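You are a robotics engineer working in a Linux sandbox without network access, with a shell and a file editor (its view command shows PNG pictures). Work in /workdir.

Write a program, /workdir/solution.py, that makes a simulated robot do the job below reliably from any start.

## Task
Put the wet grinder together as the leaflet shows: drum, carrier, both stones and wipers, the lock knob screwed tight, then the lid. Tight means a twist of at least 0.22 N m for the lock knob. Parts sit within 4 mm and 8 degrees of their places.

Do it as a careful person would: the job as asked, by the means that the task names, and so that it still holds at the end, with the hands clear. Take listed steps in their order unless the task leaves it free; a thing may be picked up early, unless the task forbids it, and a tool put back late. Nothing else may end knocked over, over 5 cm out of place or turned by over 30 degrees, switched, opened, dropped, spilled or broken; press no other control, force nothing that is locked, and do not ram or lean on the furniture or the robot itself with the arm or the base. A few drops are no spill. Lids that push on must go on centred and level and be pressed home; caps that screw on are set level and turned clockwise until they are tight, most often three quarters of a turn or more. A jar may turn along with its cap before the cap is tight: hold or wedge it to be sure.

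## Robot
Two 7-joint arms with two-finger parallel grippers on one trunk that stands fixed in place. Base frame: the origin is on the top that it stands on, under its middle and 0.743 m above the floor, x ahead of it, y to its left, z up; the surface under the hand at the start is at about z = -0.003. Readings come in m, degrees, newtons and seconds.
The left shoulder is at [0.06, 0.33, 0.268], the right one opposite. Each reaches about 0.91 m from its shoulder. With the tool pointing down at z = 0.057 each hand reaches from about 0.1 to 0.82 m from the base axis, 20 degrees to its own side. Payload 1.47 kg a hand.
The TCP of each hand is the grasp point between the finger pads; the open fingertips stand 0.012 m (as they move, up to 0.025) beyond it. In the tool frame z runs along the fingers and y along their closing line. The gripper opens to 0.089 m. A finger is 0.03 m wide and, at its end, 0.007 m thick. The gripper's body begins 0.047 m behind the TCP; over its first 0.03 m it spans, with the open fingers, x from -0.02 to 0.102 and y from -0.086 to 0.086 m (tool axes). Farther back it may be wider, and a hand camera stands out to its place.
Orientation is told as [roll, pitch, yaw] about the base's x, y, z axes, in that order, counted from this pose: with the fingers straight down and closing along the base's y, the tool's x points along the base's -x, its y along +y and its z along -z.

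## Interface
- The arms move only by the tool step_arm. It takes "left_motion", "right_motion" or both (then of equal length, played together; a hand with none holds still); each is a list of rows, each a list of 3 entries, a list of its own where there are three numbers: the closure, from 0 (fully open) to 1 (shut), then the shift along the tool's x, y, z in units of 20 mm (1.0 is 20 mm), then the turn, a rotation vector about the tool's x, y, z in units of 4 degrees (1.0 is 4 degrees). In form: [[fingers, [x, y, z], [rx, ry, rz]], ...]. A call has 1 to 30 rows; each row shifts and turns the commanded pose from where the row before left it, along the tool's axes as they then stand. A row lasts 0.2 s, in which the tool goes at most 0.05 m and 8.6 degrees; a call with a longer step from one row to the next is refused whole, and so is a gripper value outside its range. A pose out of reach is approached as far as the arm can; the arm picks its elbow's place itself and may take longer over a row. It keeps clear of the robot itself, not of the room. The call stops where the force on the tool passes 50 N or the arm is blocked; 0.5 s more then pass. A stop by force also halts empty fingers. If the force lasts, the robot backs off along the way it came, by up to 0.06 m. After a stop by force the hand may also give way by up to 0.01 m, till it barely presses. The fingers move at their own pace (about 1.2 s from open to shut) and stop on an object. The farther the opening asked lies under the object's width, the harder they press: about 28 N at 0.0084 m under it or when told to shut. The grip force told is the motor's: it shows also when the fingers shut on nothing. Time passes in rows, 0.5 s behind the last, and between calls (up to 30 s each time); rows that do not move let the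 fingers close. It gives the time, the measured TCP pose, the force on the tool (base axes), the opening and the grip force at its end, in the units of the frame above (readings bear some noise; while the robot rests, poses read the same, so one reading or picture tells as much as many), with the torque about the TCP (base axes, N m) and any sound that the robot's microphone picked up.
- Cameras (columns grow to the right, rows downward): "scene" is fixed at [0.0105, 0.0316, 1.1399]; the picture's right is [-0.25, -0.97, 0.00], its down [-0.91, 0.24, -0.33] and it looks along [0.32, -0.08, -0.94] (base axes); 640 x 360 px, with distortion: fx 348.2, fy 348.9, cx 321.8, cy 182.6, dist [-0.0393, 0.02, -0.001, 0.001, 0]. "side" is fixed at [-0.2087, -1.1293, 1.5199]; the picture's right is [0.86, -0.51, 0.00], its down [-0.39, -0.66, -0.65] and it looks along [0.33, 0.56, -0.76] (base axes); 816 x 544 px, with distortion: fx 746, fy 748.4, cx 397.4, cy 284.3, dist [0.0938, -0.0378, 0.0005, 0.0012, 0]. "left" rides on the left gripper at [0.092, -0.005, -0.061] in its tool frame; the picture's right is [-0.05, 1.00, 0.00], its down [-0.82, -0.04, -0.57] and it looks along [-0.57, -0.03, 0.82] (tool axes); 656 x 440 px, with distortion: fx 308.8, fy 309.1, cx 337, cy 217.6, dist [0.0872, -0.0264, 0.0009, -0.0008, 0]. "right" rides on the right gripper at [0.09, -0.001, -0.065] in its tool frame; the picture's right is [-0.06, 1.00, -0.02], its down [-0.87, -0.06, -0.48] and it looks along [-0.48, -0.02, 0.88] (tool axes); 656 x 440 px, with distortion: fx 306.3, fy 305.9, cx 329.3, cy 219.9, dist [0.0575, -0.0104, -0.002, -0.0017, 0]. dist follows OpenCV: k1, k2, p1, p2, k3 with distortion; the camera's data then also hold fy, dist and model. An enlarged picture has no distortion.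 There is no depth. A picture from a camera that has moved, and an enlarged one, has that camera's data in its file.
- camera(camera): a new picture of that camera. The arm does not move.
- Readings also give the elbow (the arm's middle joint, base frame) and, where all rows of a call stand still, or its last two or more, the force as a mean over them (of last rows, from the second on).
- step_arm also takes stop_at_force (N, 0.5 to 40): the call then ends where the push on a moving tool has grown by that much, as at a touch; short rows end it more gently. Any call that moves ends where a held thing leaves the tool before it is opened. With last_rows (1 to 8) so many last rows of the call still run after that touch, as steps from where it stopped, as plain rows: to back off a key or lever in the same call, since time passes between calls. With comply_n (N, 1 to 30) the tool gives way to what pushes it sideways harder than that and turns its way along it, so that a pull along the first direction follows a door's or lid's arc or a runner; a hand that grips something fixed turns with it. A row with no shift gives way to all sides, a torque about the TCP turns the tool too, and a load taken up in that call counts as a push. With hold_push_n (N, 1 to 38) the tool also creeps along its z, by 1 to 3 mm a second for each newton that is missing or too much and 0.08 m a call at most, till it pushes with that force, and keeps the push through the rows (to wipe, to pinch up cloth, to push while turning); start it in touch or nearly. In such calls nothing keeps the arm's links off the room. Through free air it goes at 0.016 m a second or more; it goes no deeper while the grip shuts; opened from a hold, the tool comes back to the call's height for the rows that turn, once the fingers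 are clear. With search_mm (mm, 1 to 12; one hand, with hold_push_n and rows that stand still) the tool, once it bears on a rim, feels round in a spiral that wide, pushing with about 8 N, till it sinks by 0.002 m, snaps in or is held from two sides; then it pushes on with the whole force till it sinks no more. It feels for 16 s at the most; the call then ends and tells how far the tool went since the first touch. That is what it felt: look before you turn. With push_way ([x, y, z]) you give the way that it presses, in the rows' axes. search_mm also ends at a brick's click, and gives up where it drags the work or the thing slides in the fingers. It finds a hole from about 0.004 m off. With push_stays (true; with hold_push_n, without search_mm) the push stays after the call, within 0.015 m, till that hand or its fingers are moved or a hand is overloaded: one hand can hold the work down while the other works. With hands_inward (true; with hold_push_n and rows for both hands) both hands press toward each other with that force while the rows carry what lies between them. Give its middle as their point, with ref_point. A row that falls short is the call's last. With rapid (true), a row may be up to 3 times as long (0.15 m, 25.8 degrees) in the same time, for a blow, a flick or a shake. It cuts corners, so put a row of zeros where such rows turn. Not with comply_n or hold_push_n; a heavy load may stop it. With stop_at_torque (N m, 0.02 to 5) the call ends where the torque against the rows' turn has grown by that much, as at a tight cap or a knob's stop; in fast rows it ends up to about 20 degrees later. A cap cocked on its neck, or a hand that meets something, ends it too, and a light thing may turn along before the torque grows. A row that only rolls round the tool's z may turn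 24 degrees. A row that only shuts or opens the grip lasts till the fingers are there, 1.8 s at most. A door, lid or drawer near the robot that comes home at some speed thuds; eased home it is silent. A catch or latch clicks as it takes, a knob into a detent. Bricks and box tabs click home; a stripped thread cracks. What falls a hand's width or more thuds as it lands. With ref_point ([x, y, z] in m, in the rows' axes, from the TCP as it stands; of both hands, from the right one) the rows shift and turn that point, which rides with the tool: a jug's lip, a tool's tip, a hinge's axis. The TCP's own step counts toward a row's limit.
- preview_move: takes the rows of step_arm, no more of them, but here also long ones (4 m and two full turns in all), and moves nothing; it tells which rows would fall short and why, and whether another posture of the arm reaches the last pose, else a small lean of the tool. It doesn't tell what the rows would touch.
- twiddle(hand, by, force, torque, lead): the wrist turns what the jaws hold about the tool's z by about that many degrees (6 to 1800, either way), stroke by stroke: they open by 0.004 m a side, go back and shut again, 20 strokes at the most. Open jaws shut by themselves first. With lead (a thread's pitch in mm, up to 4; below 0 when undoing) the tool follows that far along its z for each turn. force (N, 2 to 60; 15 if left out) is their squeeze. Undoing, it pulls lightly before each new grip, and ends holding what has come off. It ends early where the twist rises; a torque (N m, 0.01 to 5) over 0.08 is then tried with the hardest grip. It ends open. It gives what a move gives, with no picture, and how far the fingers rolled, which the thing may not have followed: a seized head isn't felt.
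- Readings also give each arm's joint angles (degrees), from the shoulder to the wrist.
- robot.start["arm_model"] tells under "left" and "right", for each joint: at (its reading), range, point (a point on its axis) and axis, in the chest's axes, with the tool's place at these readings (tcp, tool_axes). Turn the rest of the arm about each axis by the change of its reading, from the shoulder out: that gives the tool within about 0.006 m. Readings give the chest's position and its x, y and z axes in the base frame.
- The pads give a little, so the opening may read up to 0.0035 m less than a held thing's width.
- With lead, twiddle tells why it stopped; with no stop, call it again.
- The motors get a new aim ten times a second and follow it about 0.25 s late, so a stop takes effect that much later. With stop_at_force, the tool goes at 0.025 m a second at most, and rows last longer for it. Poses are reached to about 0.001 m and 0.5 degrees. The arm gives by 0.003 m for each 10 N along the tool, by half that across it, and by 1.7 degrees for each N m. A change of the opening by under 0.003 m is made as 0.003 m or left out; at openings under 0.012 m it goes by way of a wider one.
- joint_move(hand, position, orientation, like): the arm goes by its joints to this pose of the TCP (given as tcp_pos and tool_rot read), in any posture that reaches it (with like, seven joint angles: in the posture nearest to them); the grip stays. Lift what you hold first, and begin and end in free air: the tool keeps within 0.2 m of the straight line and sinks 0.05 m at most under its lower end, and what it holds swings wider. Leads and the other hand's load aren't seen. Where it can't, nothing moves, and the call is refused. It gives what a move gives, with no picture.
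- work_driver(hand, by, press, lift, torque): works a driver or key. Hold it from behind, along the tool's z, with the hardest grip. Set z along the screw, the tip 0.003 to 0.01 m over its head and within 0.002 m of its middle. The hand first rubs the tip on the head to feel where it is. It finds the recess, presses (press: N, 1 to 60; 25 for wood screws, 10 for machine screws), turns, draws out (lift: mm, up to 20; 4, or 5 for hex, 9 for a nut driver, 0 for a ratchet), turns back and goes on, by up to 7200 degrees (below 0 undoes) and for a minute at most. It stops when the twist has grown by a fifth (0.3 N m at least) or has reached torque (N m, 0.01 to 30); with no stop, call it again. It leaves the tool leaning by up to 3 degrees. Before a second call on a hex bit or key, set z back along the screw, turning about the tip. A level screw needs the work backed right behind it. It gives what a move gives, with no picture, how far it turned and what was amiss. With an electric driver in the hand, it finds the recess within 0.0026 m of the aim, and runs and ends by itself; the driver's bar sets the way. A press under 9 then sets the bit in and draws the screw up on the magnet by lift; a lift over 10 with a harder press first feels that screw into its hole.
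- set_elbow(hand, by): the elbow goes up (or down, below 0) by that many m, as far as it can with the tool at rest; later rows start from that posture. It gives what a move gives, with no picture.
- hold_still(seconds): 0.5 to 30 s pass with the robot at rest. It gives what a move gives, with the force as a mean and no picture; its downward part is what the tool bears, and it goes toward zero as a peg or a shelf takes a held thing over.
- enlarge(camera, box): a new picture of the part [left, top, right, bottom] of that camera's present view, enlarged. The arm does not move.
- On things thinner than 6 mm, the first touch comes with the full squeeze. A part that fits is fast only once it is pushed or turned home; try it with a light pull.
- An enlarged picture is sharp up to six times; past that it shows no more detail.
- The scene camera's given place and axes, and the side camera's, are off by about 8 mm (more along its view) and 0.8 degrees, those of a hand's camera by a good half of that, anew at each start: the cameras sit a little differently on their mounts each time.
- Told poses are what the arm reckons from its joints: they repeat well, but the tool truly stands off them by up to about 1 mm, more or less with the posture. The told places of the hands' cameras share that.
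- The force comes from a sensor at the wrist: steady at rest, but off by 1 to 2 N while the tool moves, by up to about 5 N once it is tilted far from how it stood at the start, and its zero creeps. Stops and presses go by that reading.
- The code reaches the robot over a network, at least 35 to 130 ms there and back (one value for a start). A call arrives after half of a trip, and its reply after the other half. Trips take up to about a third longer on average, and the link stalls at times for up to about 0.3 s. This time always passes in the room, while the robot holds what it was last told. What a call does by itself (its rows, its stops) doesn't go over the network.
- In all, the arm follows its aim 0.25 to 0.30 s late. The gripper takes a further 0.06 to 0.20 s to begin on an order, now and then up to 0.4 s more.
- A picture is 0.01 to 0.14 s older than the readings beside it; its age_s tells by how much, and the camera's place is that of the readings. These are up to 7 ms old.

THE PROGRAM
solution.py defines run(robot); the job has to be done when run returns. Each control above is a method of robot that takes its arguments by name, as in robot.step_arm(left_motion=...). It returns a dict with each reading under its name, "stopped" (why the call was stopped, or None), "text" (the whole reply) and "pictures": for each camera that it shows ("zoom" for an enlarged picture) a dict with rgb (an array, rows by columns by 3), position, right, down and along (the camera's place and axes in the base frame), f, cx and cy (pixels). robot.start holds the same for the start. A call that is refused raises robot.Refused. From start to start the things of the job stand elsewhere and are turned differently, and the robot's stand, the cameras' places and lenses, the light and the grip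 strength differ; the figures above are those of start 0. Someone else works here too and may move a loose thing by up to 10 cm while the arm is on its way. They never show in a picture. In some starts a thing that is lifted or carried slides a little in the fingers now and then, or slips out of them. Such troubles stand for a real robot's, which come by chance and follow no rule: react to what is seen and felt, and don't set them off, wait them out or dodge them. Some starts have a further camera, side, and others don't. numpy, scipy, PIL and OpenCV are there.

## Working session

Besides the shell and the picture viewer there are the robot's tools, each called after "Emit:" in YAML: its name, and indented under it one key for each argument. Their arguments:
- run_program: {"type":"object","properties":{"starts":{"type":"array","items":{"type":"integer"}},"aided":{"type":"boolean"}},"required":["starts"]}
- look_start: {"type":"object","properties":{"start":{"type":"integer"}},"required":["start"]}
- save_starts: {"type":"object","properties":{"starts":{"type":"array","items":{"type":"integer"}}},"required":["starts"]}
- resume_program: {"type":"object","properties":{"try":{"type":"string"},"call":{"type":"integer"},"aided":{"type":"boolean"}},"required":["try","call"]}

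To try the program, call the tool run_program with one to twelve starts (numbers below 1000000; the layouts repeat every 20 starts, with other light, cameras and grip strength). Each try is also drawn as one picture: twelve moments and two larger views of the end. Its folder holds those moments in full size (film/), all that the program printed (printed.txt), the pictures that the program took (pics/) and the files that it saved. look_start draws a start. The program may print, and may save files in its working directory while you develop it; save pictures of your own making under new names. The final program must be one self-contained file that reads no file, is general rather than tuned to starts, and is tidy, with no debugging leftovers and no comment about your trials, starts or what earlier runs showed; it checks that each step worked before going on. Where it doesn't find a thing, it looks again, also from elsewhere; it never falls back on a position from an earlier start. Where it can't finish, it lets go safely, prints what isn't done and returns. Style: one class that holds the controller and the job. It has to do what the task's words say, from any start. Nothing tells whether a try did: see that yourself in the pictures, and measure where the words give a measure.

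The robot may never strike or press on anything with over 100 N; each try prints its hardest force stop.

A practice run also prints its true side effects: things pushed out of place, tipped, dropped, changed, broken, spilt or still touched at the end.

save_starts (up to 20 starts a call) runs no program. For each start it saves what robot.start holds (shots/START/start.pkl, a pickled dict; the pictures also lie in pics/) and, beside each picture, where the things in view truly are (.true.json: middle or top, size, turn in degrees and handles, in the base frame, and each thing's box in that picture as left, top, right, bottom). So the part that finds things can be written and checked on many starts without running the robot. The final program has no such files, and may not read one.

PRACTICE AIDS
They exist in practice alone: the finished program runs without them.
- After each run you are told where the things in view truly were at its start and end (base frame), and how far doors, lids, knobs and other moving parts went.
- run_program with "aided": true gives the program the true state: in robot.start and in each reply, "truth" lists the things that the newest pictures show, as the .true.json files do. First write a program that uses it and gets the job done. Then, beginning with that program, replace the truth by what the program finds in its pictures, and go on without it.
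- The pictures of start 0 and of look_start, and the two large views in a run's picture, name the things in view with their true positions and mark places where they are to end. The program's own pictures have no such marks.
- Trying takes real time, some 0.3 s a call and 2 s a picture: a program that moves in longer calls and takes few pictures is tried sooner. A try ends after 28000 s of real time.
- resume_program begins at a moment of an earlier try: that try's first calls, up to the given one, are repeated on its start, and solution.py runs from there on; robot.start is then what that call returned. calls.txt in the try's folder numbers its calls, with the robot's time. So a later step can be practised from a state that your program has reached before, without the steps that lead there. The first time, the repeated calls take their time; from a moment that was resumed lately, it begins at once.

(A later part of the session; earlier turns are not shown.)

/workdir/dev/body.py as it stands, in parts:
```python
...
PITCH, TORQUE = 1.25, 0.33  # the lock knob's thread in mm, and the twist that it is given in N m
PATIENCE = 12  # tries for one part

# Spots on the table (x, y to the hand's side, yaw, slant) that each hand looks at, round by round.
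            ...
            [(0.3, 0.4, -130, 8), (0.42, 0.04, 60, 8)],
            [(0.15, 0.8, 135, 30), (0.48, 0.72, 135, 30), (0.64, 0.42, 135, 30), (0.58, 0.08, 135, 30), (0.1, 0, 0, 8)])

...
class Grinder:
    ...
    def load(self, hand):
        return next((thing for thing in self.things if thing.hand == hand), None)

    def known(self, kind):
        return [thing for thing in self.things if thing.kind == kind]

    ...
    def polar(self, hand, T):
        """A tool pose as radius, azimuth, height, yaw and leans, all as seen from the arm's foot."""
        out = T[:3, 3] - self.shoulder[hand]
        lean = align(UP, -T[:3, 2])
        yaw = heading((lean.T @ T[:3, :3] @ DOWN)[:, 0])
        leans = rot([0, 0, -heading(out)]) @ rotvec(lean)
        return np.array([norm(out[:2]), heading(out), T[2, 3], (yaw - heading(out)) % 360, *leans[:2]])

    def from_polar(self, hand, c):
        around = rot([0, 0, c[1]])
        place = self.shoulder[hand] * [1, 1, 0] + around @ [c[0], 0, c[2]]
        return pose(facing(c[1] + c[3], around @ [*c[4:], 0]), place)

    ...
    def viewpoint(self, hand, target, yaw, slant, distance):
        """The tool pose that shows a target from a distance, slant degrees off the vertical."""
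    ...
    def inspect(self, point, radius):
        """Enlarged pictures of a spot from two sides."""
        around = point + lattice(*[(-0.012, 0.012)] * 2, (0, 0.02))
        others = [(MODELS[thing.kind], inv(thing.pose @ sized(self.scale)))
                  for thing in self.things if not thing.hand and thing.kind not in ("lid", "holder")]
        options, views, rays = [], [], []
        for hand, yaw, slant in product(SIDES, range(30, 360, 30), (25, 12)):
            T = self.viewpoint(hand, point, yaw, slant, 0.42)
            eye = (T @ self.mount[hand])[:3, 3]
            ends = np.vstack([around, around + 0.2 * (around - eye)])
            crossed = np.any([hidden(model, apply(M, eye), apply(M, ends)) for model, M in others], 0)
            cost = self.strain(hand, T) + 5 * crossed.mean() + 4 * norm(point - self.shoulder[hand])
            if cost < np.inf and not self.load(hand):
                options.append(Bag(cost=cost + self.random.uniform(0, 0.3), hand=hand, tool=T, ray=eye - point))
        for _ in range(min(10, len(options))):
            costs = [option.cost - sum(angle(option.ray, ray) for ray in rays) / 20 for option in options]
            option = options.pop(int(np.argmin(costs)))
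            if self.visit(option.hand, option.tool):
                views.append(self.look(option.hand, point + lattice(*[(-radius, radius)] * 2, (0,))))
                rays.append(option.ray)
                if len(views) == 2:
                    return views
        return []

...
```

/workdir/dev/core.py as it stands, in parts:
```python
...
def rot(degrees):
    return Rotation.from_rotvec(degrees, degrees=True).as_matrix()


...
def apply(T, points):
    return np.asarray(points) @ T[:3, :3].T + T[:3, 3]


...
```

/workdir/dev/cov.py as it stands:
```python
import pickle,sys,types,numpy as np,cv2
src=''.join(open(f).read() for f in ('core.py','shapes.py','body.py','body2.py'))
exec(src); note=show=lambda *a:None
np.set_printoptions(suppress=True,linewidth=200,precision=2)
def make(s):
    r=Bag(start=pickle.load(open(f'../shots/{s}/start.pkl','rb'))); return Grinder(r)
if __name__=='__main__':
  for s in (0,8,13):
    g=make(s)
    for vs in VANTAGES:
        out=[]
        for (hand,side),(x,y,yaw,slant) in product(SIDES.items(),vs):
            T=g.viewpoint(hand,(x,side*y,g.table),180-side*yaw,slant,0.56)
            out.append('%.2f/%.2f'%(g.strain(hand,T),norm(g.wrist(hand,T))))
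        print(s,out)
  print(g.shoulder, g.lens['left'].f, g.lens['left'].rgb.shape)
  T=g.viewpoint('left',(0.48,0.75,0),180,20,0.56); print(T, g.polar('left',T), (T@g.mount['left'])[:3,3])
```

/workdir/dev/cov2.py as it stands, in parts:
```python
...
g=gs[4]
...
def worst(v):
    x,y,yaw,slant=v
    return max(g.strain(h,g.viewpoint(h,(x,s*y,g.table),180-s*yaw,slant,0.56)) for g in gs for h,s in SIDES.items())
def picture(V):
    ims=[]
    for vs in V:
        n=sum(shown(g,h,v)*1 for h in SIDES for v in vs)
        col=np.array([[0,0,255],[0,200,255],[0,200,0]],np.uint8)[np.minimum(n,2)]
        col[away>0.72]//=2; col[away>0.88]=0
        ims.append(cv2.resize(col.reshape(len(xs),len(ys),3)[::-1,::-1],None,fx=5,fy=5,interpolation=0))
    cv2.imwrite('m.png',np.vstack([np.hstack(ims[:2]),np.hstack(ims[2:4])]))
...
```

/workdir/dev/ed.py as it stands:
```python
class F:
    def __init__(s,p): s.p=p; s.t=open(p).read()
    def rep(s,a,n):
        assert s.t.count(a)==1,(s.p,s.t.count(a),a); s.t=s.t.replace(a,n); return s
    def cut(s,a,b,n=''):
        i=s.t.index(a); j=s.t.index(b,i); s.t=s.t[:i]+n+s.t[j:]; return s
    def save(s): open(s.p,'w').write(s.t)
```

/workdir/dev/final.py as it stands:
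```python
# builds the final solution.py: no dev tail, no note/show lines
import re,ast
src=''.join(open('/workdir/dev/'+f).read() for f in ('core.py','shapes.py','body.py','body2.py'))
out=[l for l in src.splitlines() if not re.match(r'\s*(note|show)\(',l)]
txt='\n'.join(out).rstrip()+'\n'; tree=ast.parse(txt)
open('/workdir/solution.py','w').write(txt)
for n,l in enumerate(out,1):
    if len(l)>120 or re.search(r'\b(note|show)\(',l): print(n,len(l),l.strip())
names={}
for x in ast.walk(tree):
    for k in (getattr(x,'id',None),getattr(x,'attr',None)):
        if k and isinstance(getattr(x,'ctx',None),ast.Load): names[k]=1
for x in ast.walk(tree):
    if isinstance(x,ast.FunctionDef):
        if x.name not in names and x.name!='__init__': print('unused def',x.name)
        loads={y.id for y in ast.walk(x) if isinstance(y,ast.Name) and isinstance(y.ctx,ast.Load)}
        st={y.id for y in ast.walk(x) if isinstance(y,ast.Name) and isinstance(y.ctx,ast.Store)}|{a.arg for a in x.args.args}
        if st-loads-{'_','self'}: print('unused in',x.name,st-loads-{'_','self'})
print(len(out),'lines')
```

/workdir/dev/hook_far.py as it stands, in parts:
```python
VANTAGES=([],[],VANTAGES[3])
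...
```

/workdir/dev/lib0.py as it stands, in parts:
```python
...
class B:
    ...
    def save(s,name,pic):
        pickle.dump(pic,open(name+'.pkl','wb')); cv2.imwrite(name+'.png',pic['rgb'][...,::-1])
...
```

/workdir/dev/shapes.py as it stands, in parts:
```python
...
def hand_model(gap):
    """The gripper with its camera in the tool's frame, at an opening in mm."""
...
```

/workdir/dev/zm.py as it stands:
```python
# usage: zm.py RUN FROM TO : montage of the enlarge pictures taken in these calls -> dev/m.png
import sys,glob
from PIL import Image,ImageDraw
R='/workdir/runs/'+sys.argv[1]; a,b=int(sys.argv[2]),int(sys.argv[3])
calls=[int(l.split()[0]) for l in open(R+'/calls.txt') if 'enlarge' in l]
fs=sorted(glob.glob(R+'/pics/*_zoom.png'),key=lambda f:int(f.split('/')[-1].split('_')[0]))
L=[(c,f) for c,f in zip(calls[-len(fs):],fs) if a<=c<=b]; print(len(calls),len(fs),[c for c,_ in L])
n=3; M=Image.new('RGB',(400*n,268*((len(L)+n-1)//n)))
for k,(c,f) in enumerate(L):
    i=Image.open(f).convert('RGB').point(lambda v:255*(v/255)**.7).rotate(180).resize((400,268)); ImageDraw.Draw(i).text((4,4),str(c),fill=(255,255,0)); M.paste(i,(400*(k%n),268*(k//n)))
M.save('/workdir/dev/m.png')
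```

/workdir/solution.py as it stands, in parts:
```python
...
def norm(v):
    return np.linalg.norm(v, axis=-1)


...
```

```bash
cd /workdir/dev; grep -v guess ../runs/080_start808/log.txt | cut -c1-170 | head -24; python zm.py 080_start808 0 1000;  python -c "
from PIL import Image
m=Image.open('m.png'); print(m.size); m=m.crop((0,0,1200,268*6)); m.resize((m.width*3//4,m.height*3//4)).save('m.png')"
```

```text
[362] == install lid try 1 cpu 0
[364] plan lid right puts 0.7277 24.901 40.901 [  0.57 -21.45   0.05  53.31  -0.     0.  ]
[367] v000 measure lid share 0.18 [-0.56  1.52 -0.02  0.    0.02  0.14]
[367] MISHAP the lid is no longer where it was
[376] v001 rejected lid share 0.37 [ 428.46 -236.41  147.98   27.44    0.89]
[409] blob lid [ 635. -605.   29.] 0.3808
[416] v002 found lid share 0.91 [ 630.26 -603.05   -9.86    0.37    1.7 ]
[416] == install lid try 1 cpu 6
[418] plan lid right puts 1.6385 24.901 40.901 [  0.63 -25.6    0.05 327.3    0.    -0.  ]
[422] v003 measure lid share 0.90 [-0.22 -0.03 -1.09  0.25 -0.15  0.  ]
[424] descended None [ 0.35 -0.11  0.21] [-2.3, 48.1, -32.0, 83.7, 28.8, 56.6, -163.5]
[426] grip 24.1 24.901 27.4 [-0.2, 0.5, -0.2]
[427] v004 hold lid share 0.79 [-0.2  -0.22 -0.05  0.02  0.06 -0.03]
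[428] lifted 24.1 [-0.6, 0.3, -1.5] None
[432] v005 hold lid share 0.80 [ 0.19  0.01  0.53  0.02  0.11 -0.02]
[433] v006 measure drum share 0.53 [-0.46 -0.56  0.76 -0.06 -0.04  0.  ]
[435] lowered lid 0.0 None [ 0.51 -0.67  0.45] [-0.2, -0.2, -0.8] [0.0, -0.07, 0.01]
[440] v007 measure lid share 0.83 [ 0.21  0.06 -0.38  0.09 -0.52  0.03]
[441] real 102.912 cpu 8.1943
104 21 [368, 376, 381, 385, 389, 392, 395, 398, 401, 406, 409, 412, 415, 418, 422, 425, 431, 436, 441, 442, 449]
(1200, 1876)
```

View /workdir/dev/m.png

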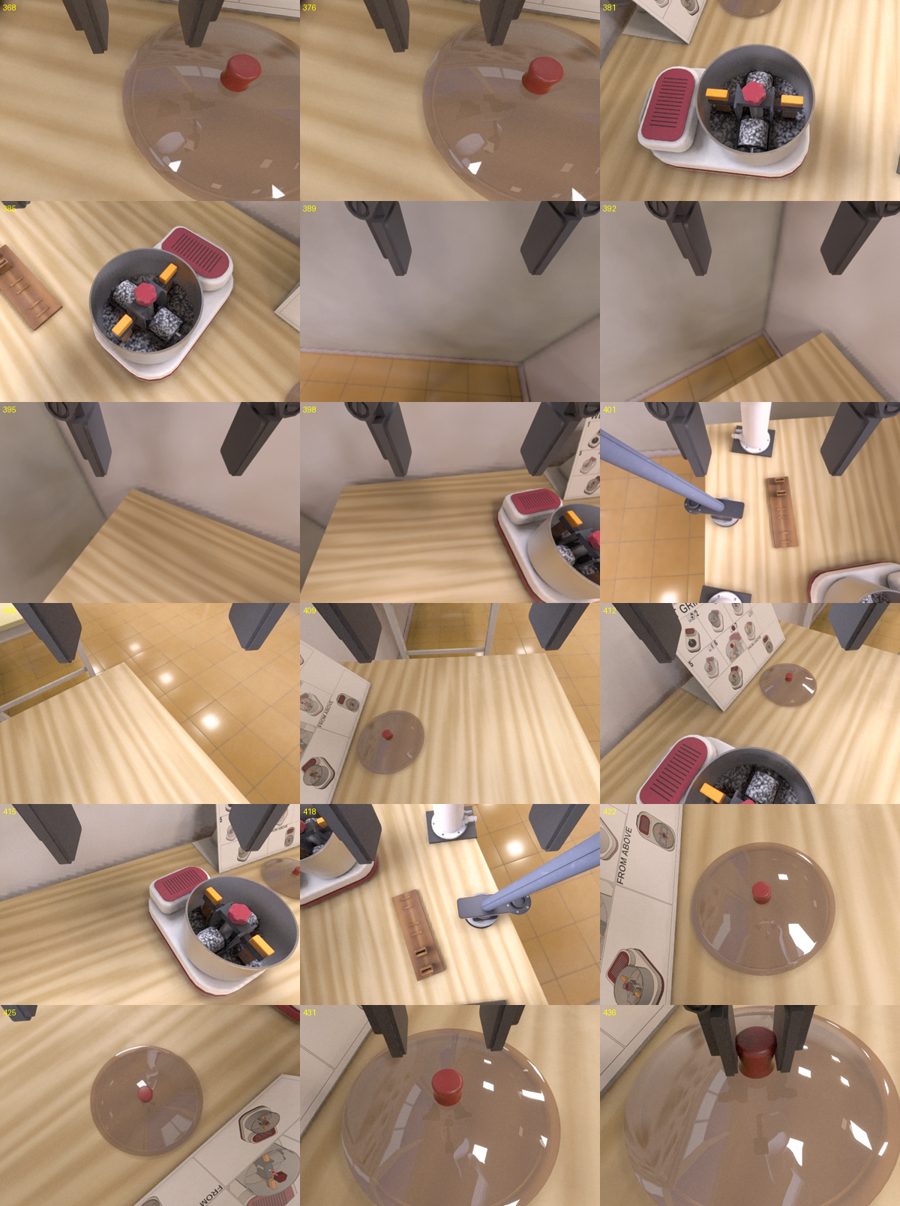

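```bash
cd /workdir/dev; ls ../runs/080_start808/pics | head -20 | tr '\n' ' '; python - <<'EOF'
import json,glob,numpy as np
fs=sorted(glob.glob('../runs/080_start808/pics/*_zoom.json'),key=lambda f:int(f.split('/')[-1].split('_')[0]))
def hit(k,u,v,z):
    d=json.load(open(fs[k])); u=656-u*656/300; v=440-v*440/201
    r=np.array(d['right'])*(u-d['cx'])/d['f']+np.array(d['down'])*(v-d['cy'])/d['f']+np.array(d['along']); p=np.array(d['position'])
    return np.round(p+r*(z-p[2])/r[2],3)
print(hit(4,1,349-201,-0.75),hit(4,222,364-201,-0.75),hit(5,167,335-201,-0.75),'table corner',hit(5,218,334-201,-0.01))
from PIL import Image
M=Image.new('RGB',(320*4,180*5))
for s in range(20):
    f=glob.glob(f'../shots/{s}/**/*scene.png',recursive=True)[0]; M.paste(Image.open(f).resize((320,180)),(320*(s%4),180*(s//4)))
M.save('m.png')
EOF
```

```text
418_zoom.json 418_zoom.png 419_left.json 419_left.png 420_right.json 420_right.png 426_zoom.json 426_zoom.png 431_zoom.json 431_zoom.png 435_zoom.json 435_zoom.png 439_zoom.json 439_zoom.png 442_zoom.json 442_zoom.png 446_zoom.json 446_zoom.png 449_zoom.json 449_zoom.png [-1.099  0.549 -0.75 ] [ 0.694  0.958 -0.75 ] [ 0.689  0.908 -0.75 ] table corner [ 0.692  0.584 -0.01 ]
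```

View /workdir/dev/m.png

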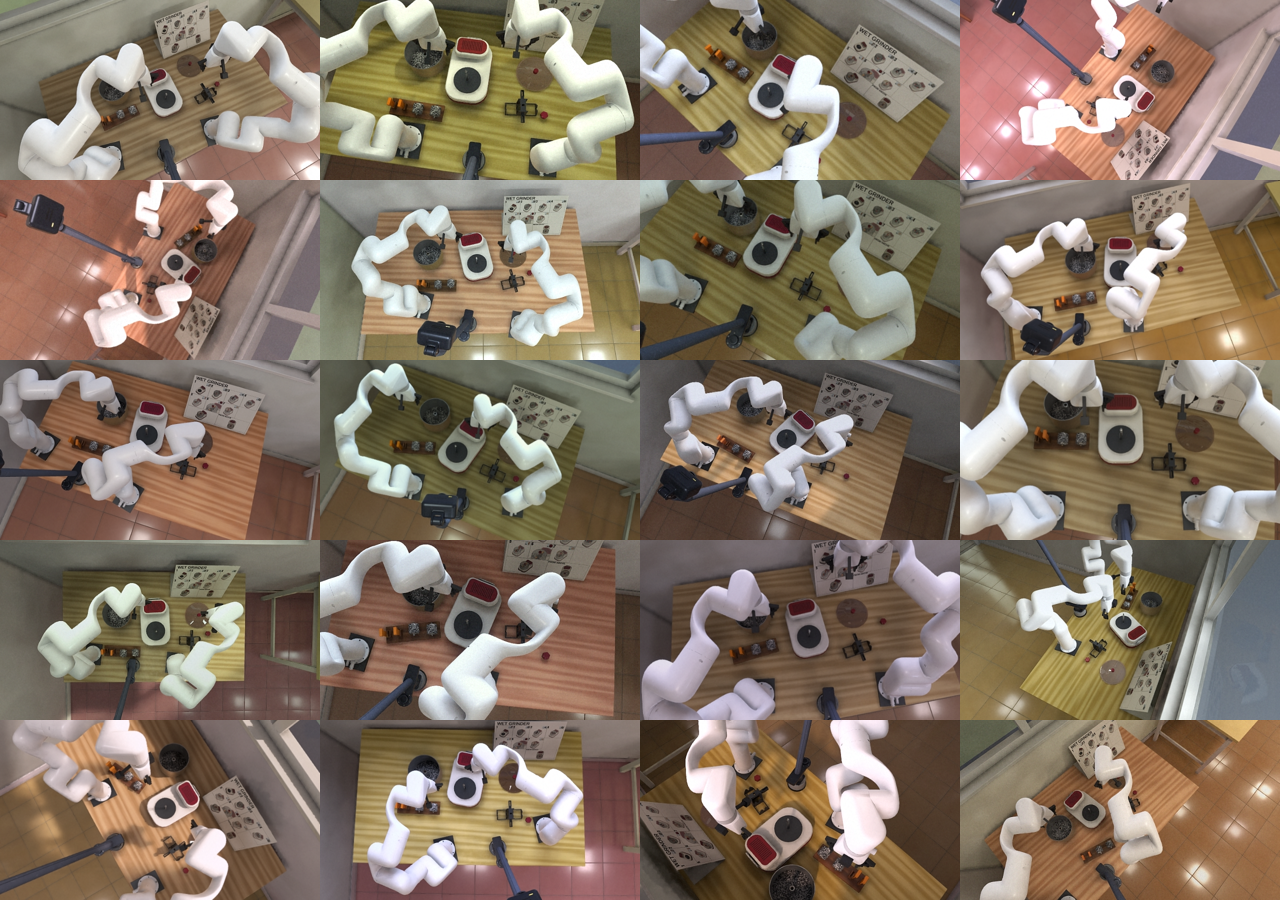

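```bash
cd /workdir/dev; cat > cov3.py <<'EOF'
from cov2 import *
rest=[(0.48, 0.72, 135, 30), (0.64, 0.42, 135, 30), (0.58, 0.08, 135, 30), (0.1, 0, 0, 8)]
opts=[(0.15,0.7,135,30),(0.15,0.75,135,38),(0.2,0.72,120,30),(0.2,0.7,135,30)]
picture([[o]+rest for o in opts])
for v in opts+rest+VANTAGES[1]:
    T=g.viewpoint('left',(v[0],v[1],0),180-v[2],v[3],0.56); c=apply(T,hand_model(89).corners)-g.shoulder['left']
    print(v,round(worst(v),2),g.polar('left',T),'side extent',[round((c@rot([0,0,a])[:,0]).max(),2) for a in (75,90,105)])
T=g.from_polar('left',[0.26,50,0.4,120,0,0]); c=apply(T,hand_model(89).corners)-g.shoulder['left']; print('park',[round((c@rot([0,0,a])[:,0]).max(),2) for a in (75,90,105)])
import json,glob
for s in range(20):
    d=json.load(open(glob.glob(f'../shots/{s}/**/*scene*.true.json',recursive=True)[0]))
    if s==0: print(str(d)[:300])
EOF
python cov3.py | sed 's/np.float64//g'
```

```text
(0.15, 0.7, 135, 30) 0.5 [ 0.23 56.56  0.43 45.    2.56 -2.56] side extent [(0.28), (0.26), (0.22)]
(0.15, 0.75, 135, 38) 0.59 [ 0.22 54.68  0.4  45.    8.21 -8.21] side extent [(0.25), (0.22), (0.18)]
(0.2, 0.72, 120, 30) 0.4 [ 0.29 47.8   0.43 60.04  3.13 -1.81] side extent [(0.33), (0.28), (0.23)]
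(0.2, 0.7, 135, 30) 0.5 [ 0.24 50.27  0.43 45.01  2.56 -2.56] side extent [(0.29), (0.26), (0.21)]
(0.48, 0.72, 135, 30) 0.88 [ 0.43 29.89  0.43 45.02  2.56 -2.56] side extent [(0.37), (0.28), (0.18)]
(0.64, 0.42, 135, 30) 0.92 [ 0.44 -3.86  0.43 45.02  2.56 -2.56] side extent [(0.16), (0.05), (-0.06)]
(0.58, 0.08, 135, 30) 0.89 [  0.43 -38.59   0.43  45.02   2.56  -2.56] side extent [(-0.09), (-0.18), (-0.26)]
(0.1, 0, 0, 8) 0.08 [  0.34 -83.31   0.46 180.     0.   -18.38] side extent [(-0.16), (-0.17), (-0.17)]
(0.2, 0.52, 20, 8) 0.13 [  0.25  52.48   0.46 160.01  -6.28 -17.28] side extent [(0.31), (0.26), (0.23)]
(0.5, 0.3, -90, 8) 1.16 [  0.44  -2.45   0.46 269.99  18.38  -0.  ] side extent [(0.19), (0.07), (-0.04)]
(0.24, 0.06, -20, 8) 0.18 [  0.33 -55.84   0.46 200.     6.29 -17.28] side extent [(-0.11), (-0.14), (-0.16)]
park [(0.32), (0.29), (0.23)]
{'time_s': 0.0, 'things': [{'name': 'wet grinder base', 'centre': [0.37, -0.07, 0.086], 'size': [0.198, 0.312, 0.178], 'yaw': -80.0, 'tilt': 0, 'foot_top_z': [-0.003, 0.175], 'box': [286, 137, 365, 235]}, {'name': 'grinder drum', 'centre': [0.46, 0.227, 0.05], 'size': [0.179, 0.179, 0.106], 'yaw': -
```

View /workdir/dev/m.png

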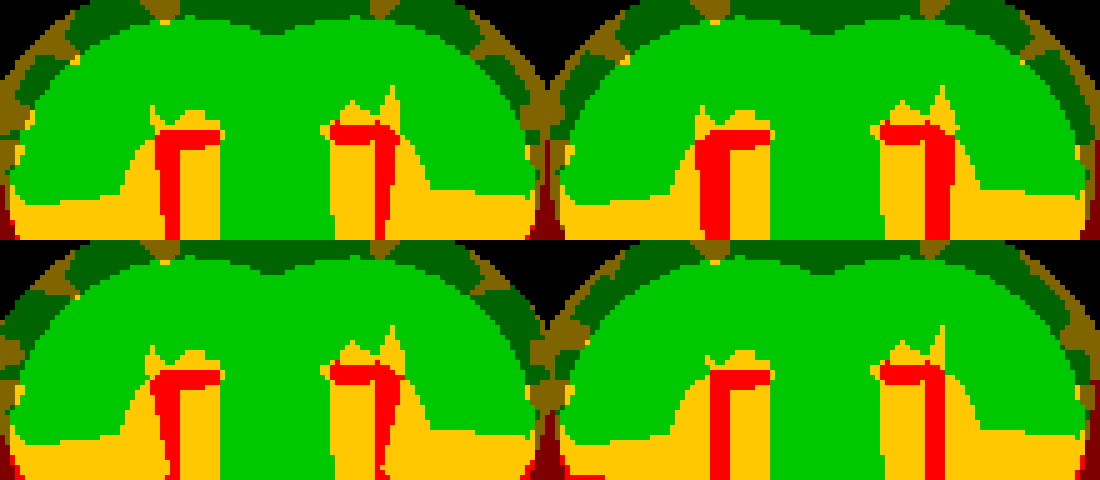

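```bash
cd /workdir/dev; python - <<'EOF'
from ed import F
(F('body.py')
.rep("(0.15, 0.8, 135, 30)","(0.15, 0.7, 135, 30)")
.rep("""PATIENCE = 12  # tries for one part
""","""ROAMING = 0.8  # how far from the grinder a hand goes for a close look, in m; the room beyond is not known
PATIENCE = 12  # tries for one part
""")
.rep("""            if cost < np.inf and not self.load(hand):
""","""            if cost < np.inf and not self.load(hand) and norm((T - self.known("base")[0].pose)[:2, 3]) < ROAMING:
""").save())
EOF
python final.py; cp ../solution.py final_v7.py; diff final_v6.py final_v7.py
```

```text
1727 lines
482a483
> ROAMING = 0.8  # how far from the grinder a hand goes for a close look, in m; the room beyond is not known
489c490
<             [(0.15, 0.85, 0, 20), (0.48, 0.75, 0, 20), (0.64, 0.42, 0, 20), (0.58, 0.08, 0, 20), (0.1, 0, 0, 8)])
---
>             [(0.15, 0.7, 135, 30), (0.48, 0.72, 135, 30), (0.64, 0.42, 135, 30), (0.58, 0.08, 135, 30), (0.1, 0, 0, 8)])
922,923c923,924
<     def blobs(self, kind, views, masked, reach):
<         """The places within a reach where views agree on a blob of the kind's tint, the clearest first."""
---
>     def blobs(self, kind, views, masked, centres, reach):
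>         """The places within a reach of centres where views agree on a blob of the kind's tint, the clearest first."""
928c929
<         away = np.min([norm(points[:, :2] - at[:2]) for at in self.shoulder.values()], 0)
---
>         away = np.min([norm(points[:, :2] - at[:2]) for at in centres], 0)
989c990
<             if cost < np.inf and not self.load(hand):
---
>             if cost < np.inf and not self.load(hand) and norm((T - self.known("base")[0].pose)[:2, 3]) < ROAMING:
1044a1046,1052
>     def vicinity(self, kind, spot):
>         """A spot, then the likeliest places for a kind of part in wider views of it."""
>         yield spot
>         views = self.inspect(spot, 0.15)
>         if views:
>             yield from islice(self.blobs(kind, views, (kind, *LOOKS[kind].alike), [spot], 0.13), 2)
> 
1049c1057
<         """Finds the missing parts: where they last stood, on the table, where they belong, then from other places.
---
>         """Finds the missing parts: near where they last stood, on the table, where they belong, then from elsewhere.
1058c1066
<             self.find(kind, [seed], (kind,))
---
>             self.find(kind, self.vicinity(kind, seed), (kind,))
1072c1080
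<                 seeds = islice(self.blobs(kind, views, masked, 0.88 if attempt > 1 else 0.72), 4 + attempt)
---
>                 seeds = self.blobs(kind, views, masked, self.shoulder.values(), 0.88 if attempt > 1 else 0.72)
1074c1082
<                     self.find(kind, seeds, masked, views)
---
>                     self.find(kind, islice(seeds, 4 + attempt), masked, views)
1345c1353
<         """Slides a seated stone back to the middle of its notches if it was seen to one side; the hand gives a little."""
---
>         """Slides a seated stone to the middle of its notches if it was seen to one side; the hand gives a little."""
```

Emit:
run_program:
  starts: [810,811,812,813,814,815,816,817,818,819]

```text
start 810: the program ran to its end; ended at 1069 s after 420 calls; force stops 0; side effects: none; picture: runs/081_start810/film.png
truly, at the start (base frame, m): wet grinder base middle [0.396, -0.164, 0.088], turned -114.0 degrees; grinder drum middle [0.469, 0.164, 0.052], turned -133.0 degrees; roller carrier middle [0.282, -0.417, 0.038], turned -85.0 degrees; roller stone middle [0.172, 0.147, 0.032], turned 172.0 degrees; roller stone middle [0.16, 0.065, 0.032], turned 172.0 degrees; batter wiper middle [0.188, 0.264, 0.051], turned 82.0 degrees; batter wiper middle [0.181, 0.232, 0.051], turned 71.0 degrees; grinder lid middle [0.472, -0.409, 0.021], turned -92.0 degrees; lock knob middle [0.262, -0.584, 0.009], turned -90.0 degrees; wet grinder leaflet middle [0.71, -0.446, 0.132], turned -89.0 degrees; roller holder middle [0.173, 0.159, 0.016], turned -98.0 degrees
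truly, at the end (base frame, m): wet grinder base middle [0.396, -0.164, 0.088], turned -114.0 degrees; grinder drum middle [0.342, -0.142, 0.126], turned -122.0 degrees; roller carrier middle [0.342, -0.141, 0.127], turned -113.0 degrees; roller stone middle [0.324, -0.184, 0.106], turned 67.0 degrees; roller stone middle [0.361, -0.098, 0.106], turned -113.0 degrees; batter wiper middle [0.396, -0.165, 0.129], turned -113.0 degrees; batter wiper middle [0.287, -0.117, 0.129], turned 66.0 degrees; grinder lid middle [0.343, -0.141, 0.197], turned -114.0 degrees; lock knob middle [0.342, -0.141, 0.179], turned 141.0 degrees
Trying again: stopped in row 8 (right hand): the held thing left the tool; the commanded pose is now the measured one
The grinder is assembled.

start 811: the program ran to its end; ended at 1108 s after 442 calls; force stops 0; side effects: none; picture: runs/081_start811/film.png
truly, at the start (base frame, m): wet grinder base middle [0.43, 0.012, 0.095], turned -90.0 degrees; grinder drum middle [0.539, 0.278, 0.056], turned -90.0 degrees; roller carrier middle [0.269, -0.214, 0.042], turned -91.0 degrees; roller stone middle [0.383, 0.288, 0.036], turned 179.0 degrees; roller stone middle [0.382, 0.2, 0.036], turned 179.0 degrees; batter wiper middle [0.4, 0.396, 0.056], turned 73.0 degrees; batter wiper middle [0.385, 0.36, 0.056], turned 89.0 degrees; grinder lid middle [0.425, -0.358, 0.024], turned -93.0 degrees; lock knob middle [0.185, -0.332, 0.011], turned -89.0 degrees; roller holder middle [0.384, 0.3, 0.019], turned -91.0 degrees; wet grinder leaflet middle [0.655, -0.402, 0.135], turned -103.0 degrees
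truly, at the end (base frame, m): wet grinder base middle [0.43, 0.012, 0.095], turned -90.0 degrees; grinder drum middle [0.367, 0.013, 0.134], turned -120.0 degrees; roller carrier middle [0.368, 0.012, 0.135], turned -89.0 degrees; roller stone middle [0.37, -0.035, 0.114], turned 91.0 degrees; roller stone middle [0.368, 0.062, 0.114], turned 91.0 degrees; batter wiper middle [0.431, 0.014, 0.138], turned 91.0 degrees; batter wiper middle [0.306, 0.012, 0.138], turned 91.0 degrees; grinder lid middle [0.369, 0.013, 0.21], turned -36.0 degrees; lock knob middle [0.368, 0.012, 0.191], turned 87.0 degrees
Trying again: the fingers missed the carrier
The grinder is assembled.

start 812: the program ran to its end; ended at 894 s after 365 calls; force stops 0; side effects: none; picture: runs/081_start812/film.png
truly, at the start (base frame, m): wet grinder base middle [0.364, -0.136, 0.094], turned -80.0 degrees; grinder drum middle [0.391, 0.154, 0.052], turned -93.0 degrees; roller carrier middle [0.252, -0.433, 0.037], turned -84.0 degrees; roller stone middle [0.097, 0.085, 0.031], turned -179.0 degrees; roller stone middle [0.112, -0.008, 0.031], turned 6.0 degrees; batter wiper middle [0.099, 0.232, 0.052], turned 100.0 degrees; batter wiper middle [0.099, 0.162, 0.052], turned 94.0 degrees; grinder lid middle [0.464, -0.475, 0.017], turned -76.0 degrees; lock knob middle [0.326, -0.574, 0.003], turned -85.0 degrees; wet grinder leaflet middle [0.704, -0.435, 0.124], turned -83.0 degrees
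truly, at the end (base frame, m): wet grinder base middle [0.364, -0.136, 0.094], turned -80.0 degrees; grinder drum middle [0.299, -0.146, 0.136], turned -87.0 degrees; roller carrier middle [0.3, -0.146, 0.137], turned -80.0 degrees; roller stone middle [0.309, -0.196, 0.114], turned -80.0 degrees; roller stone middle [0.292, -0.096, 0.114], turned 100.0 degrees; batter wiper middle [0.367, -0.135, 0.14], turned -80.0 degrees; batter wiper middle [0.233, -0.157, 0.14], turned 100.0 degrees; grinder lid middle [0.3, -0.147, 0.217], turned -66.0 degrees; lock knob middle [0.299, -0.147, 0.196], turned 176.0 degrees
The grinder is assembled.

start 813: the program ran to its end; ended at 1088 s after 406 calls; force stops 0; side effects: none; picture: runs/081_start813/film.png
truly, at the start (base frame, m): wet grinder base middle [0.387, -0.196, 0.089], turned -98.0 degrees; grinder drum middle [0.441, 0.078, 0.049], turned -91.0 degrees; roller carrier middle [0.367, -0.452, 0.035], turned -77.0 degrees; roller stone middle [0.24, 0.075, 0.028], turned -159.0 degrees; roller stone middle [0.261, -0.014, 0.028], turned -159.0 degrees; batter wiper middle [0.179, 0.203, 0.049], turned 110.0 degrees; batter wiper middle [0.203, 0.14, 0.049], turned 111.0 degrees; grinder lid middle [0.554, -0.51, 0.016], turned -91.0 degrees; lock knob middle [0.28, -0.601, 0.003], turned -68.0 degrees; roller holder middle [0.225, 0.082, 0.011], turned -69.0 degrees
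truly, at the end (base frame, m): wet grinder base middle [0.387, -0.196, 0.089], turned -98.0 degrees; grinder drum middle [0.324, -0.187, 0.129], turned -98.0 degrees; roller carrier middle [0.324, -0.186, 0.13], turned -99.0 degrees; roller stone middle [0.316, -0.235, 0.108], turned -99.0 degrees; roller stone middle [0.332, -0.135, 0.108], turned -98.0 degrees; batter wiper middle [0.26, -0.177, 0.133], turned -99.0 degrees; batter wiper middle [0.387, -0.196, 0.133], turned -100.0 degrees; grinder lid middle [0.325, -0.187, 0.207], turned -128.0 degrees; lock knob middle [0.324, -0.187, 0.187], turned -69.0 degrees
Trying again: the fingers missed the knob
The grinder is assembled.

start 814: the program ran to its end; ended at 882 s after 342 calls; force stops 0; side effects: none; picture: runs/081_start814/film.png
truly, at the start (base frame, m): wet grinder base middle [0.394, 0.084, 0.083], turned -79.0 degrees; grinder drum middle [0.475, 0.372, 0.047], turned -103.0 degrees; roller carrier middle [0.269, -0.183, 0.034], turned -76.0 degrees; roller stone middle [0.294, 0.358, 0.028], turned -166.0 degrees; roller stone middle [0.313, 0.279, 0.028], turned -170.0 degrees; batter wiper middle [0.267, 0.47, 0.046], turned 104.0 degrees; batter wiper middle [0.278, 0.423, 0.046], turned 104.0 degrees; grinder lid middle [0.481, -0.183, 0.016], turned -70.0 degrees; lock knob middle [0.418, -0.35, 0.004], turned -94.0 degrees; roller holder middle [0.291, 0.369, 0.012], turned -76.0 degrees; wet grinder leaflet middle [0.732, -0.19, 0.133], turned -80.0 degrees
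truly, at the end (base frame, m): wet grinder base middle [0.394, 0.084, 0.083], turned -79.0 degrees; grinder drum middle [0.338, 0.072, 0.119], turned -96.0 degrees; roller carrier middle [0.338, 0.073, 0.12], turned -80.0 degrees; roller stone middle [0.329, 0.117, 0.1], turned 100.0 degrees; roller stone middle [0.345, 0.03, 0.1], turned 100.0 degrees; batter wiper middle [0.28, 0.063, 0.122], turned 100.0 degrees; batter wiper middle [0.395, 0.083, 0.122], turned 100.0 degrees; grinder lid middle [0.338, 0.072, 0.189], turned -87.0 degrees; lock knob middle [0.337, 0.073, 0.172], turned -170.0 degrees; roller holder middle [0.291, 0.369, 0.012], turned -76.0 degrees
The grinder is assembled.

start 815: the program ran to its end; ended at 1030 s after 404 calls; force stops 0; side effects: none; picture: runs/081_start815/film.png
truly, at the start (base frame, m): wet grinder base middle [0.456, -0.056, 0.082], turned -123.0 degrees; grinder drum middle [0.565, 0.253, 0.045], turned -111.0 degrees; roller carrier middle [0.29, -0.277, 0.032], turned -105.0 degrees; roller stone middle [0.363, 0.273, 0.026], turned 172.0 degrees; roller stone middle [0.367, 0.189, 0.026], turned -180.0 degrees; batter wiper middle [0.363, 0.406, 0.045], turned 104.0 degrees; batter wiper middle [0.356, 0.355, 0.045], turned 95.0 degrees; grinder lid middle [0.461, -0.415, 0.014], turned -92.0 degrees; lock knob middle [0.251, -0.392, 0.002], turned -95.0 degrees; roller holder middle [0.363, 0.285, 0.01], turned -93.0 degrees; wet grinder leaflet middle [0.71, -0.42, 0.132], turned -95.0 degrees
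truly, at the end (base frame, m): wet grinder base middle [0.456, -0.056, 0.082], turned -123.0 degrees; grinder drum middle [0.407, -0.024, 0.119], turned -86.0 degrees; roller carrier middle [0.407, -0.023, 0.12], turned -124.0 degrees; roller stone middle [0.432, 0.014, 0.1], turned 56.0 degrees; roller stone middle [0.382, -0.06, 0.1], turned 57.0 degrees; batter wiper middle [0.457, -0.056, 0.123], turned 56.0 degrees; batter wiper middle [0.358, 0.01, 0.123], turned 56.0 degrees; grinder lid middle [0.408, -0.023, 0.191], turned -64.0 degrees; lock knob middle [0.407, -0.024, 0.173], turned 138.0 degrees
Trying again: the fingers missed the carrier
The grinder is assembled.

start 816: the program ran to its end; ended at 1044 s after 408 calls; force stops 0; side effects: none; picture: runs/081_start816/film.png
truly, at the start (base frame, m): wet grinder base middle [0.428, 0.042, 0.085], turned -87.0 degrees; grinder drum middle [0.556, 0.284, 0.048], turned -106.0 degrees; roller carrier middle [0.305, -0.201, 0.035], turned -84.0 degrees; roller stone middle [0.262, 0.331, 0.029], turned -162.0 degrees; roller stone middle [0.286, 0.251, 0.029], turned -149.0 degrees; batter wiper middle [0.187, 0.443, 0.048], turned 108.0 degrees; batter wiper middle [0.194, 0.402, 0.048], turned 103.0 degrees; grinder lid middle [0.487, -0.255, 0.017], turned -69.0 degrees; lock knob middle [0.307, -0.354, 0.005], turned -84.0 degrees; roller holder middle [0.245, 0.336, 0.013], turned -64.0 degrees; wet grinder leaflet middle [0.719, -0.194, 0.119], turned -87.0 degrees
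truly, at the end (base frame, m): wet grinder base middle [0.428, 0.042, 0.085], turned -87.0 degrees; grinder drum middle [0.37, 0.038, 0.122], turned -105.0 degrees; roller carrier middle [0.37, 0.039, 0.123], turned -88.0 degrees; roller stone middle [0.367, 0.083, 0.103], turned 92.0 degrees; roller stone middle [0.372, -0.006, 0.103], turned 91.0 degrees; batter wiper middle [0.311, 0.037, 0.125], turned 92.0 degrees; batter wiper middle [0.429, 0.042, 0.125], turned 92.0 degrees; grinder lid middle [0.371, 0.039, 0.194], turned 20.0 degrees; lock knob middle [0.37, 0.039, 0.176], turned -134.0 degrees; roller holder middle [0.245, 0.336, 0.013], turned -64.0 degrees
Trying again: the drum is no longer where it was
The grinder is assembled.

start 817: the program ran to its end; ended at 3467 s after 1461 calls; force stops 0; side effects: none; picture: runs/081_start817/film.png
truly, at the start (base frame, m): wet grinder base middle [0.466, 0.095, 0.092], turned -114.0 degrees; grinder drum middle [0.566, 0.344, 0.052], turned -109.0 degrees; roller carrier middle [0.191, -0.121, 0.038], turned -101.0 degrees; roller stone middle [0.361, 0.431, 0.031], turned 165.0 degrees; roller stone middle [0.338, 0.344, 0.031], turned 165.0 degrees; batter wiper middle [0.394, 0.554, 0.052], turned 75.0 degrees; batter wiper middle [0.385, 0.519, 0.052], turned 69.0 degrees; grinder lid middle [0.419, -0.206, 0.019], turned -108.0 degrees; lock knob middle [0.129, -0.231, 0.006], turned -97.0 degrees; roller holder middle [0.364, 0.443, 0.014], turned -105.0 degrees; wet grinder leaflet middle [0.617, -0.321, 0.123], turned -103.0 degrees
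truly, at the end (base frame, m): wet grinder base middle [0.466, 0.095, 0.092], turned -114.0 degrees; grinder drum middle [0.408, 0.12, 0.132], turned -110.0 degrees; roller carrier middle [0.407, 0.121, 0.134], turned -115.0 degrees; roller stone middle [0.426, 0.167, 0.111], turned 66.0 degrees; roller stone middle [0.384, 0.077, 0.111], turned 66.0 degrees; batter wiper middle [0.465, 0.095, 0.132], turned 65.0 degrees; batter wiper middle [0.349, 0.148, 0.14], turned 64.0 degrees; grinder lid middle [0.419, -0.206, 0.019], turned -108.0 degrees; lock knob middle [0.384, -0.011, 0.006], turned -51.0 degrees; roller holder middle [0.364, 0.443, 0.014], turned -105.0 degrees
Trying again: the drum slipped out of the fingers
Trying again: the drum slipped out of the fingers
Trying again: stopped in row 6 (left hand): the held thing left the tool; the commanded pose is now the measured one
Trying again: the knob is no longer where it was
Trying again: stopped in row 18 (left hand): the held thing left the tool; the commanded pose is now the measured one
Trying again: the knob is no longer where it was
Trying again: the knob could not be taken where it lay
Trying again: the knob could not be taken where it lay
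Trying again: the knob could not be taken where it lay
Trying again: the knob could not be taken where it lay
Trying again: the knob could not be taken where it lay
Giving up: not found: knob
Not fitted: knob, lid

start 818: the program ran to its end; ended at 1275 s after 515 calls; force stops 0; side effects: none; picture: runs/081_start818/film.png
truly, at the start (base frame, m): wet grinder base middle [0.345, 0.106, 0.091], turned -105.0 degrees; grinder drum middle [0.517, 0.29, 0.052], turned -98.0 degrees; roller carrier middle [0.22, -0.13, 0.037], turned -111.0 degrees; roller stone middle [0.299, 0.424, 0.03], turned 172.0 degrees; roller stone middle [0.287, 0.335, 0.031], turned -12.0 degrees; batter wiper middle [0.316, 0.551, 0.051], turned 82.0 degrees; batter wiper middle [0.307, 0.512, 0.051], turned 82.0 degrees; grinder lid middle [0.384, -0.268, 0.018], turned -114.0 degrees; lock knob middle [0.098, -0.209, 0.005], turned -142.0 degrees; roller holder middle [0.301, 0.437, 0.013], turned -98.0 degrees
truly, at the end (base frame, m): wet grinder base middle [0.345, 0.106, 0.091], turned -105.0 degrees; grinder drum middle [0.284, 0.123, 0.132], turned -112.0 degrees; roller carrier middle [0.284, 0.123, 0.133], turned 76.0 degrees; roller stone middle [0.273, 0.075, 0.111], turned 76.0 degrees; roller stone middle [0.297, 0.171, 0.111], turned -104.0 degrees; batter wiper middle [0.346, 0.107, 0.135], turned 75.0 degrees; batter wiper middle [0.221, 0.139, 0.135], turned -104.0 degrees; grinder lid middle [0.285, 0.122, 0.209], turned -63.0 degrees; lock knob middle [0.284, 0.123, 0.19], turned 155.0 degrees; roller holder middle [0.301, 0.437, 0.013], turned -98.0 degrees
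Trying again: stopped in row 17 (left hand): the held thing left the tool; the commanded pose is now the measured one
Trying again: stopped in row 5 (left hand): the held thing left the tool; the commanded pose is now the measured one
The grinder is assembled.

start 819: the program ran to its end; ended at 1106 s after 437 calls; force stops 0; side effects: none; picture: runs/081_start819/film.png
truly, at the start (base frame, m): wet grinder base middle [0.417, -0.237, 0.088], turned -88.0 degrees; grinder drum middle [0.445, -0.013, 0.052], turned -83.0 degrees; roller carrier middle [0.182, -0.492, 0.039], turned -117.0 degrees; roller stone middle [0.141, -0.081, 0.033], turned -21.0 degrees; roller stone middle [0.11, -0.157, 0.033], turned 158.0 degrees; batter wiper middle [0.184, 0.026, 0.052], turned 68.0 degrees; batter wiper middle [0.166, -0.019, 0.052], turned -114.0 degrees; grinder lid middle [0.401, -0.609, 0.022], turned -125.0 degrees; lock knob middle [0.217, -0.597, 0.01], turned -116.0 degrees; roller holder middle [0.145, -0.071, 0.017], turned -112.0 degrees
truly, at the end (base frame, m): wet grinder base middle [0.417, -0.237, 0.088], turned -88.0 degrees; grinder drum middle [0.361, -0.239, 0.125], turned -52.0 degrees; roller carrier middle [0.361, -0.239, 0.125], turned -90.0 degrees; roller stone middle [0.361, -0.285, 0.105], turned 91.0 degrees; roller stone middle [0.361, -0.195, 0.105], turned 90.0 degrees; batter wiper middle [0.303, -0.239, 0.128], turned -90.0 degrees; batter wiper middle [0.419, -0.239, 0.128], turned 92.0 degrees; grinder lid middle [0.361, -0.239, 0.195], turned -152.0 degrees; lock knob middle [0.36, -0.239, 0.177], turned 75.0 degrees
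Trying again: the drum is no longer where it was
The grinder is assembled.
```

```bash
cd /workdir/dev; grep -n -v -E "preview_move|enlarge|step_arm$" ../runs/081_start817/calls.txt | cut -c1-150 | tail -40; ls ../runs/081_start817/pics | wc -l; ls ../runs/081_start817/pics | sort -n | head -3; grep -c enlarge ../runs/081_start817/calls.txt
```

```text
295:295 631.2 s set_elbow
296:296 633.2 s joint_move
740:740 1692.2 s set_elbow
741:741 1694.2 s joint_move
971:971 2260.5 s set_elbow
972:972 2263.8 s joint_move
994:994 2322.3 s set_elbow
995:995 2325.3 s joint_move
1216:1216 2854.8 s set_elbow
1217:1217 2855.7 s joint_move
1241:1241 2919.3 s set_elbow
1242:1242 2921.4 s joint_move
698
000_left.json
000_left.png
000_right.json
345
```

View /workdir/runs/081_start817/film.png

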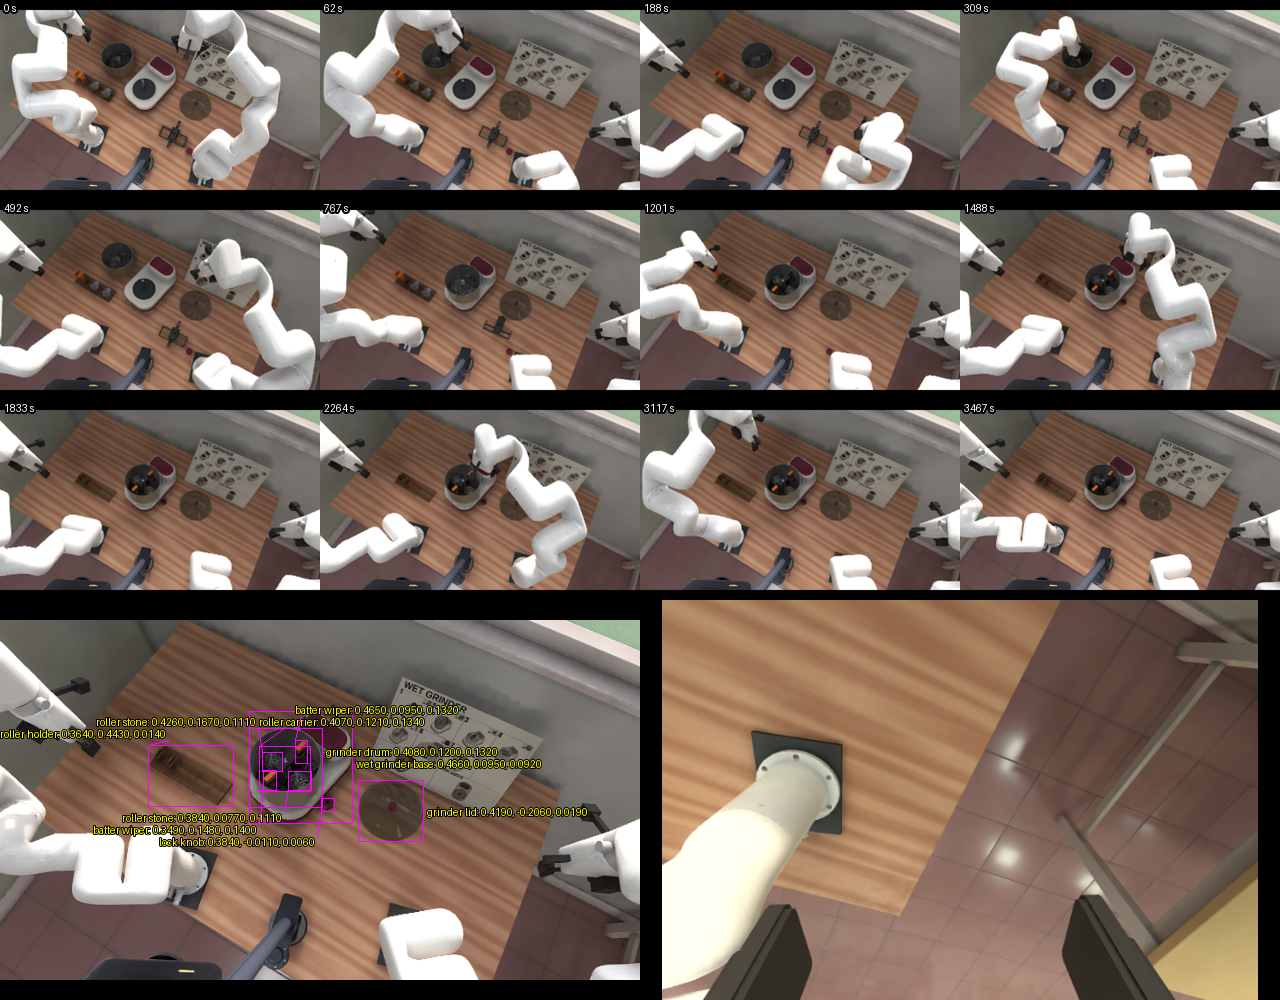

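```bash
cd /workdir/dev; awk '$2>1170 && $2<1530 && /enlarge/ {printf "%s(%d) ",$1,$2}' ../runs/081_start817/calls.txt; echo; A=$(awk '$2>1205 {print $1; exit}' ../runs/081_start817/calls.txt); B=$(awk '$2>1500 {print $1; exit}' ../runs/081_start817/calls.txt); sed -i 's/^n=3;/n=int(sys.argv[4]) if len(sys.argv)>4 else 3;/' zm.py; python zm.py 081_start817 $A $B 5;  python -c "
from PIL import Image
m=Image.open('m.png'); print(m.size); m.resize((m.width*7//10,m.height*7//10)).save('m.png')"
```

```text
529(1182) 534(1190) 539(1198) 543(1207) 544(1207) 552(1233) 564(1249) 569(1268) 572(1275) 576(1287) 580(1296) 583(1303) 586(1310) 589(1316) 593(1323) 600(1355) 607(1365) 617(1391) 620(1397) 623(1404) 627(1412) 630(1418) 634(1428) 637(1433) 640(1439) 645(1452) 650(1462) 653(1469) 657(1481) 661(1489) 665(1500) 669(1508) 676(1526) 
345 345 [543, 544, 552, 564, 569, 572, 576, 580, 583, 586, 589, 593, 600, 607, 617, 620, 623, 627, 630, 634, 637, 640, 645, 650, 653, 657, 661]
(2000, 1608)
```

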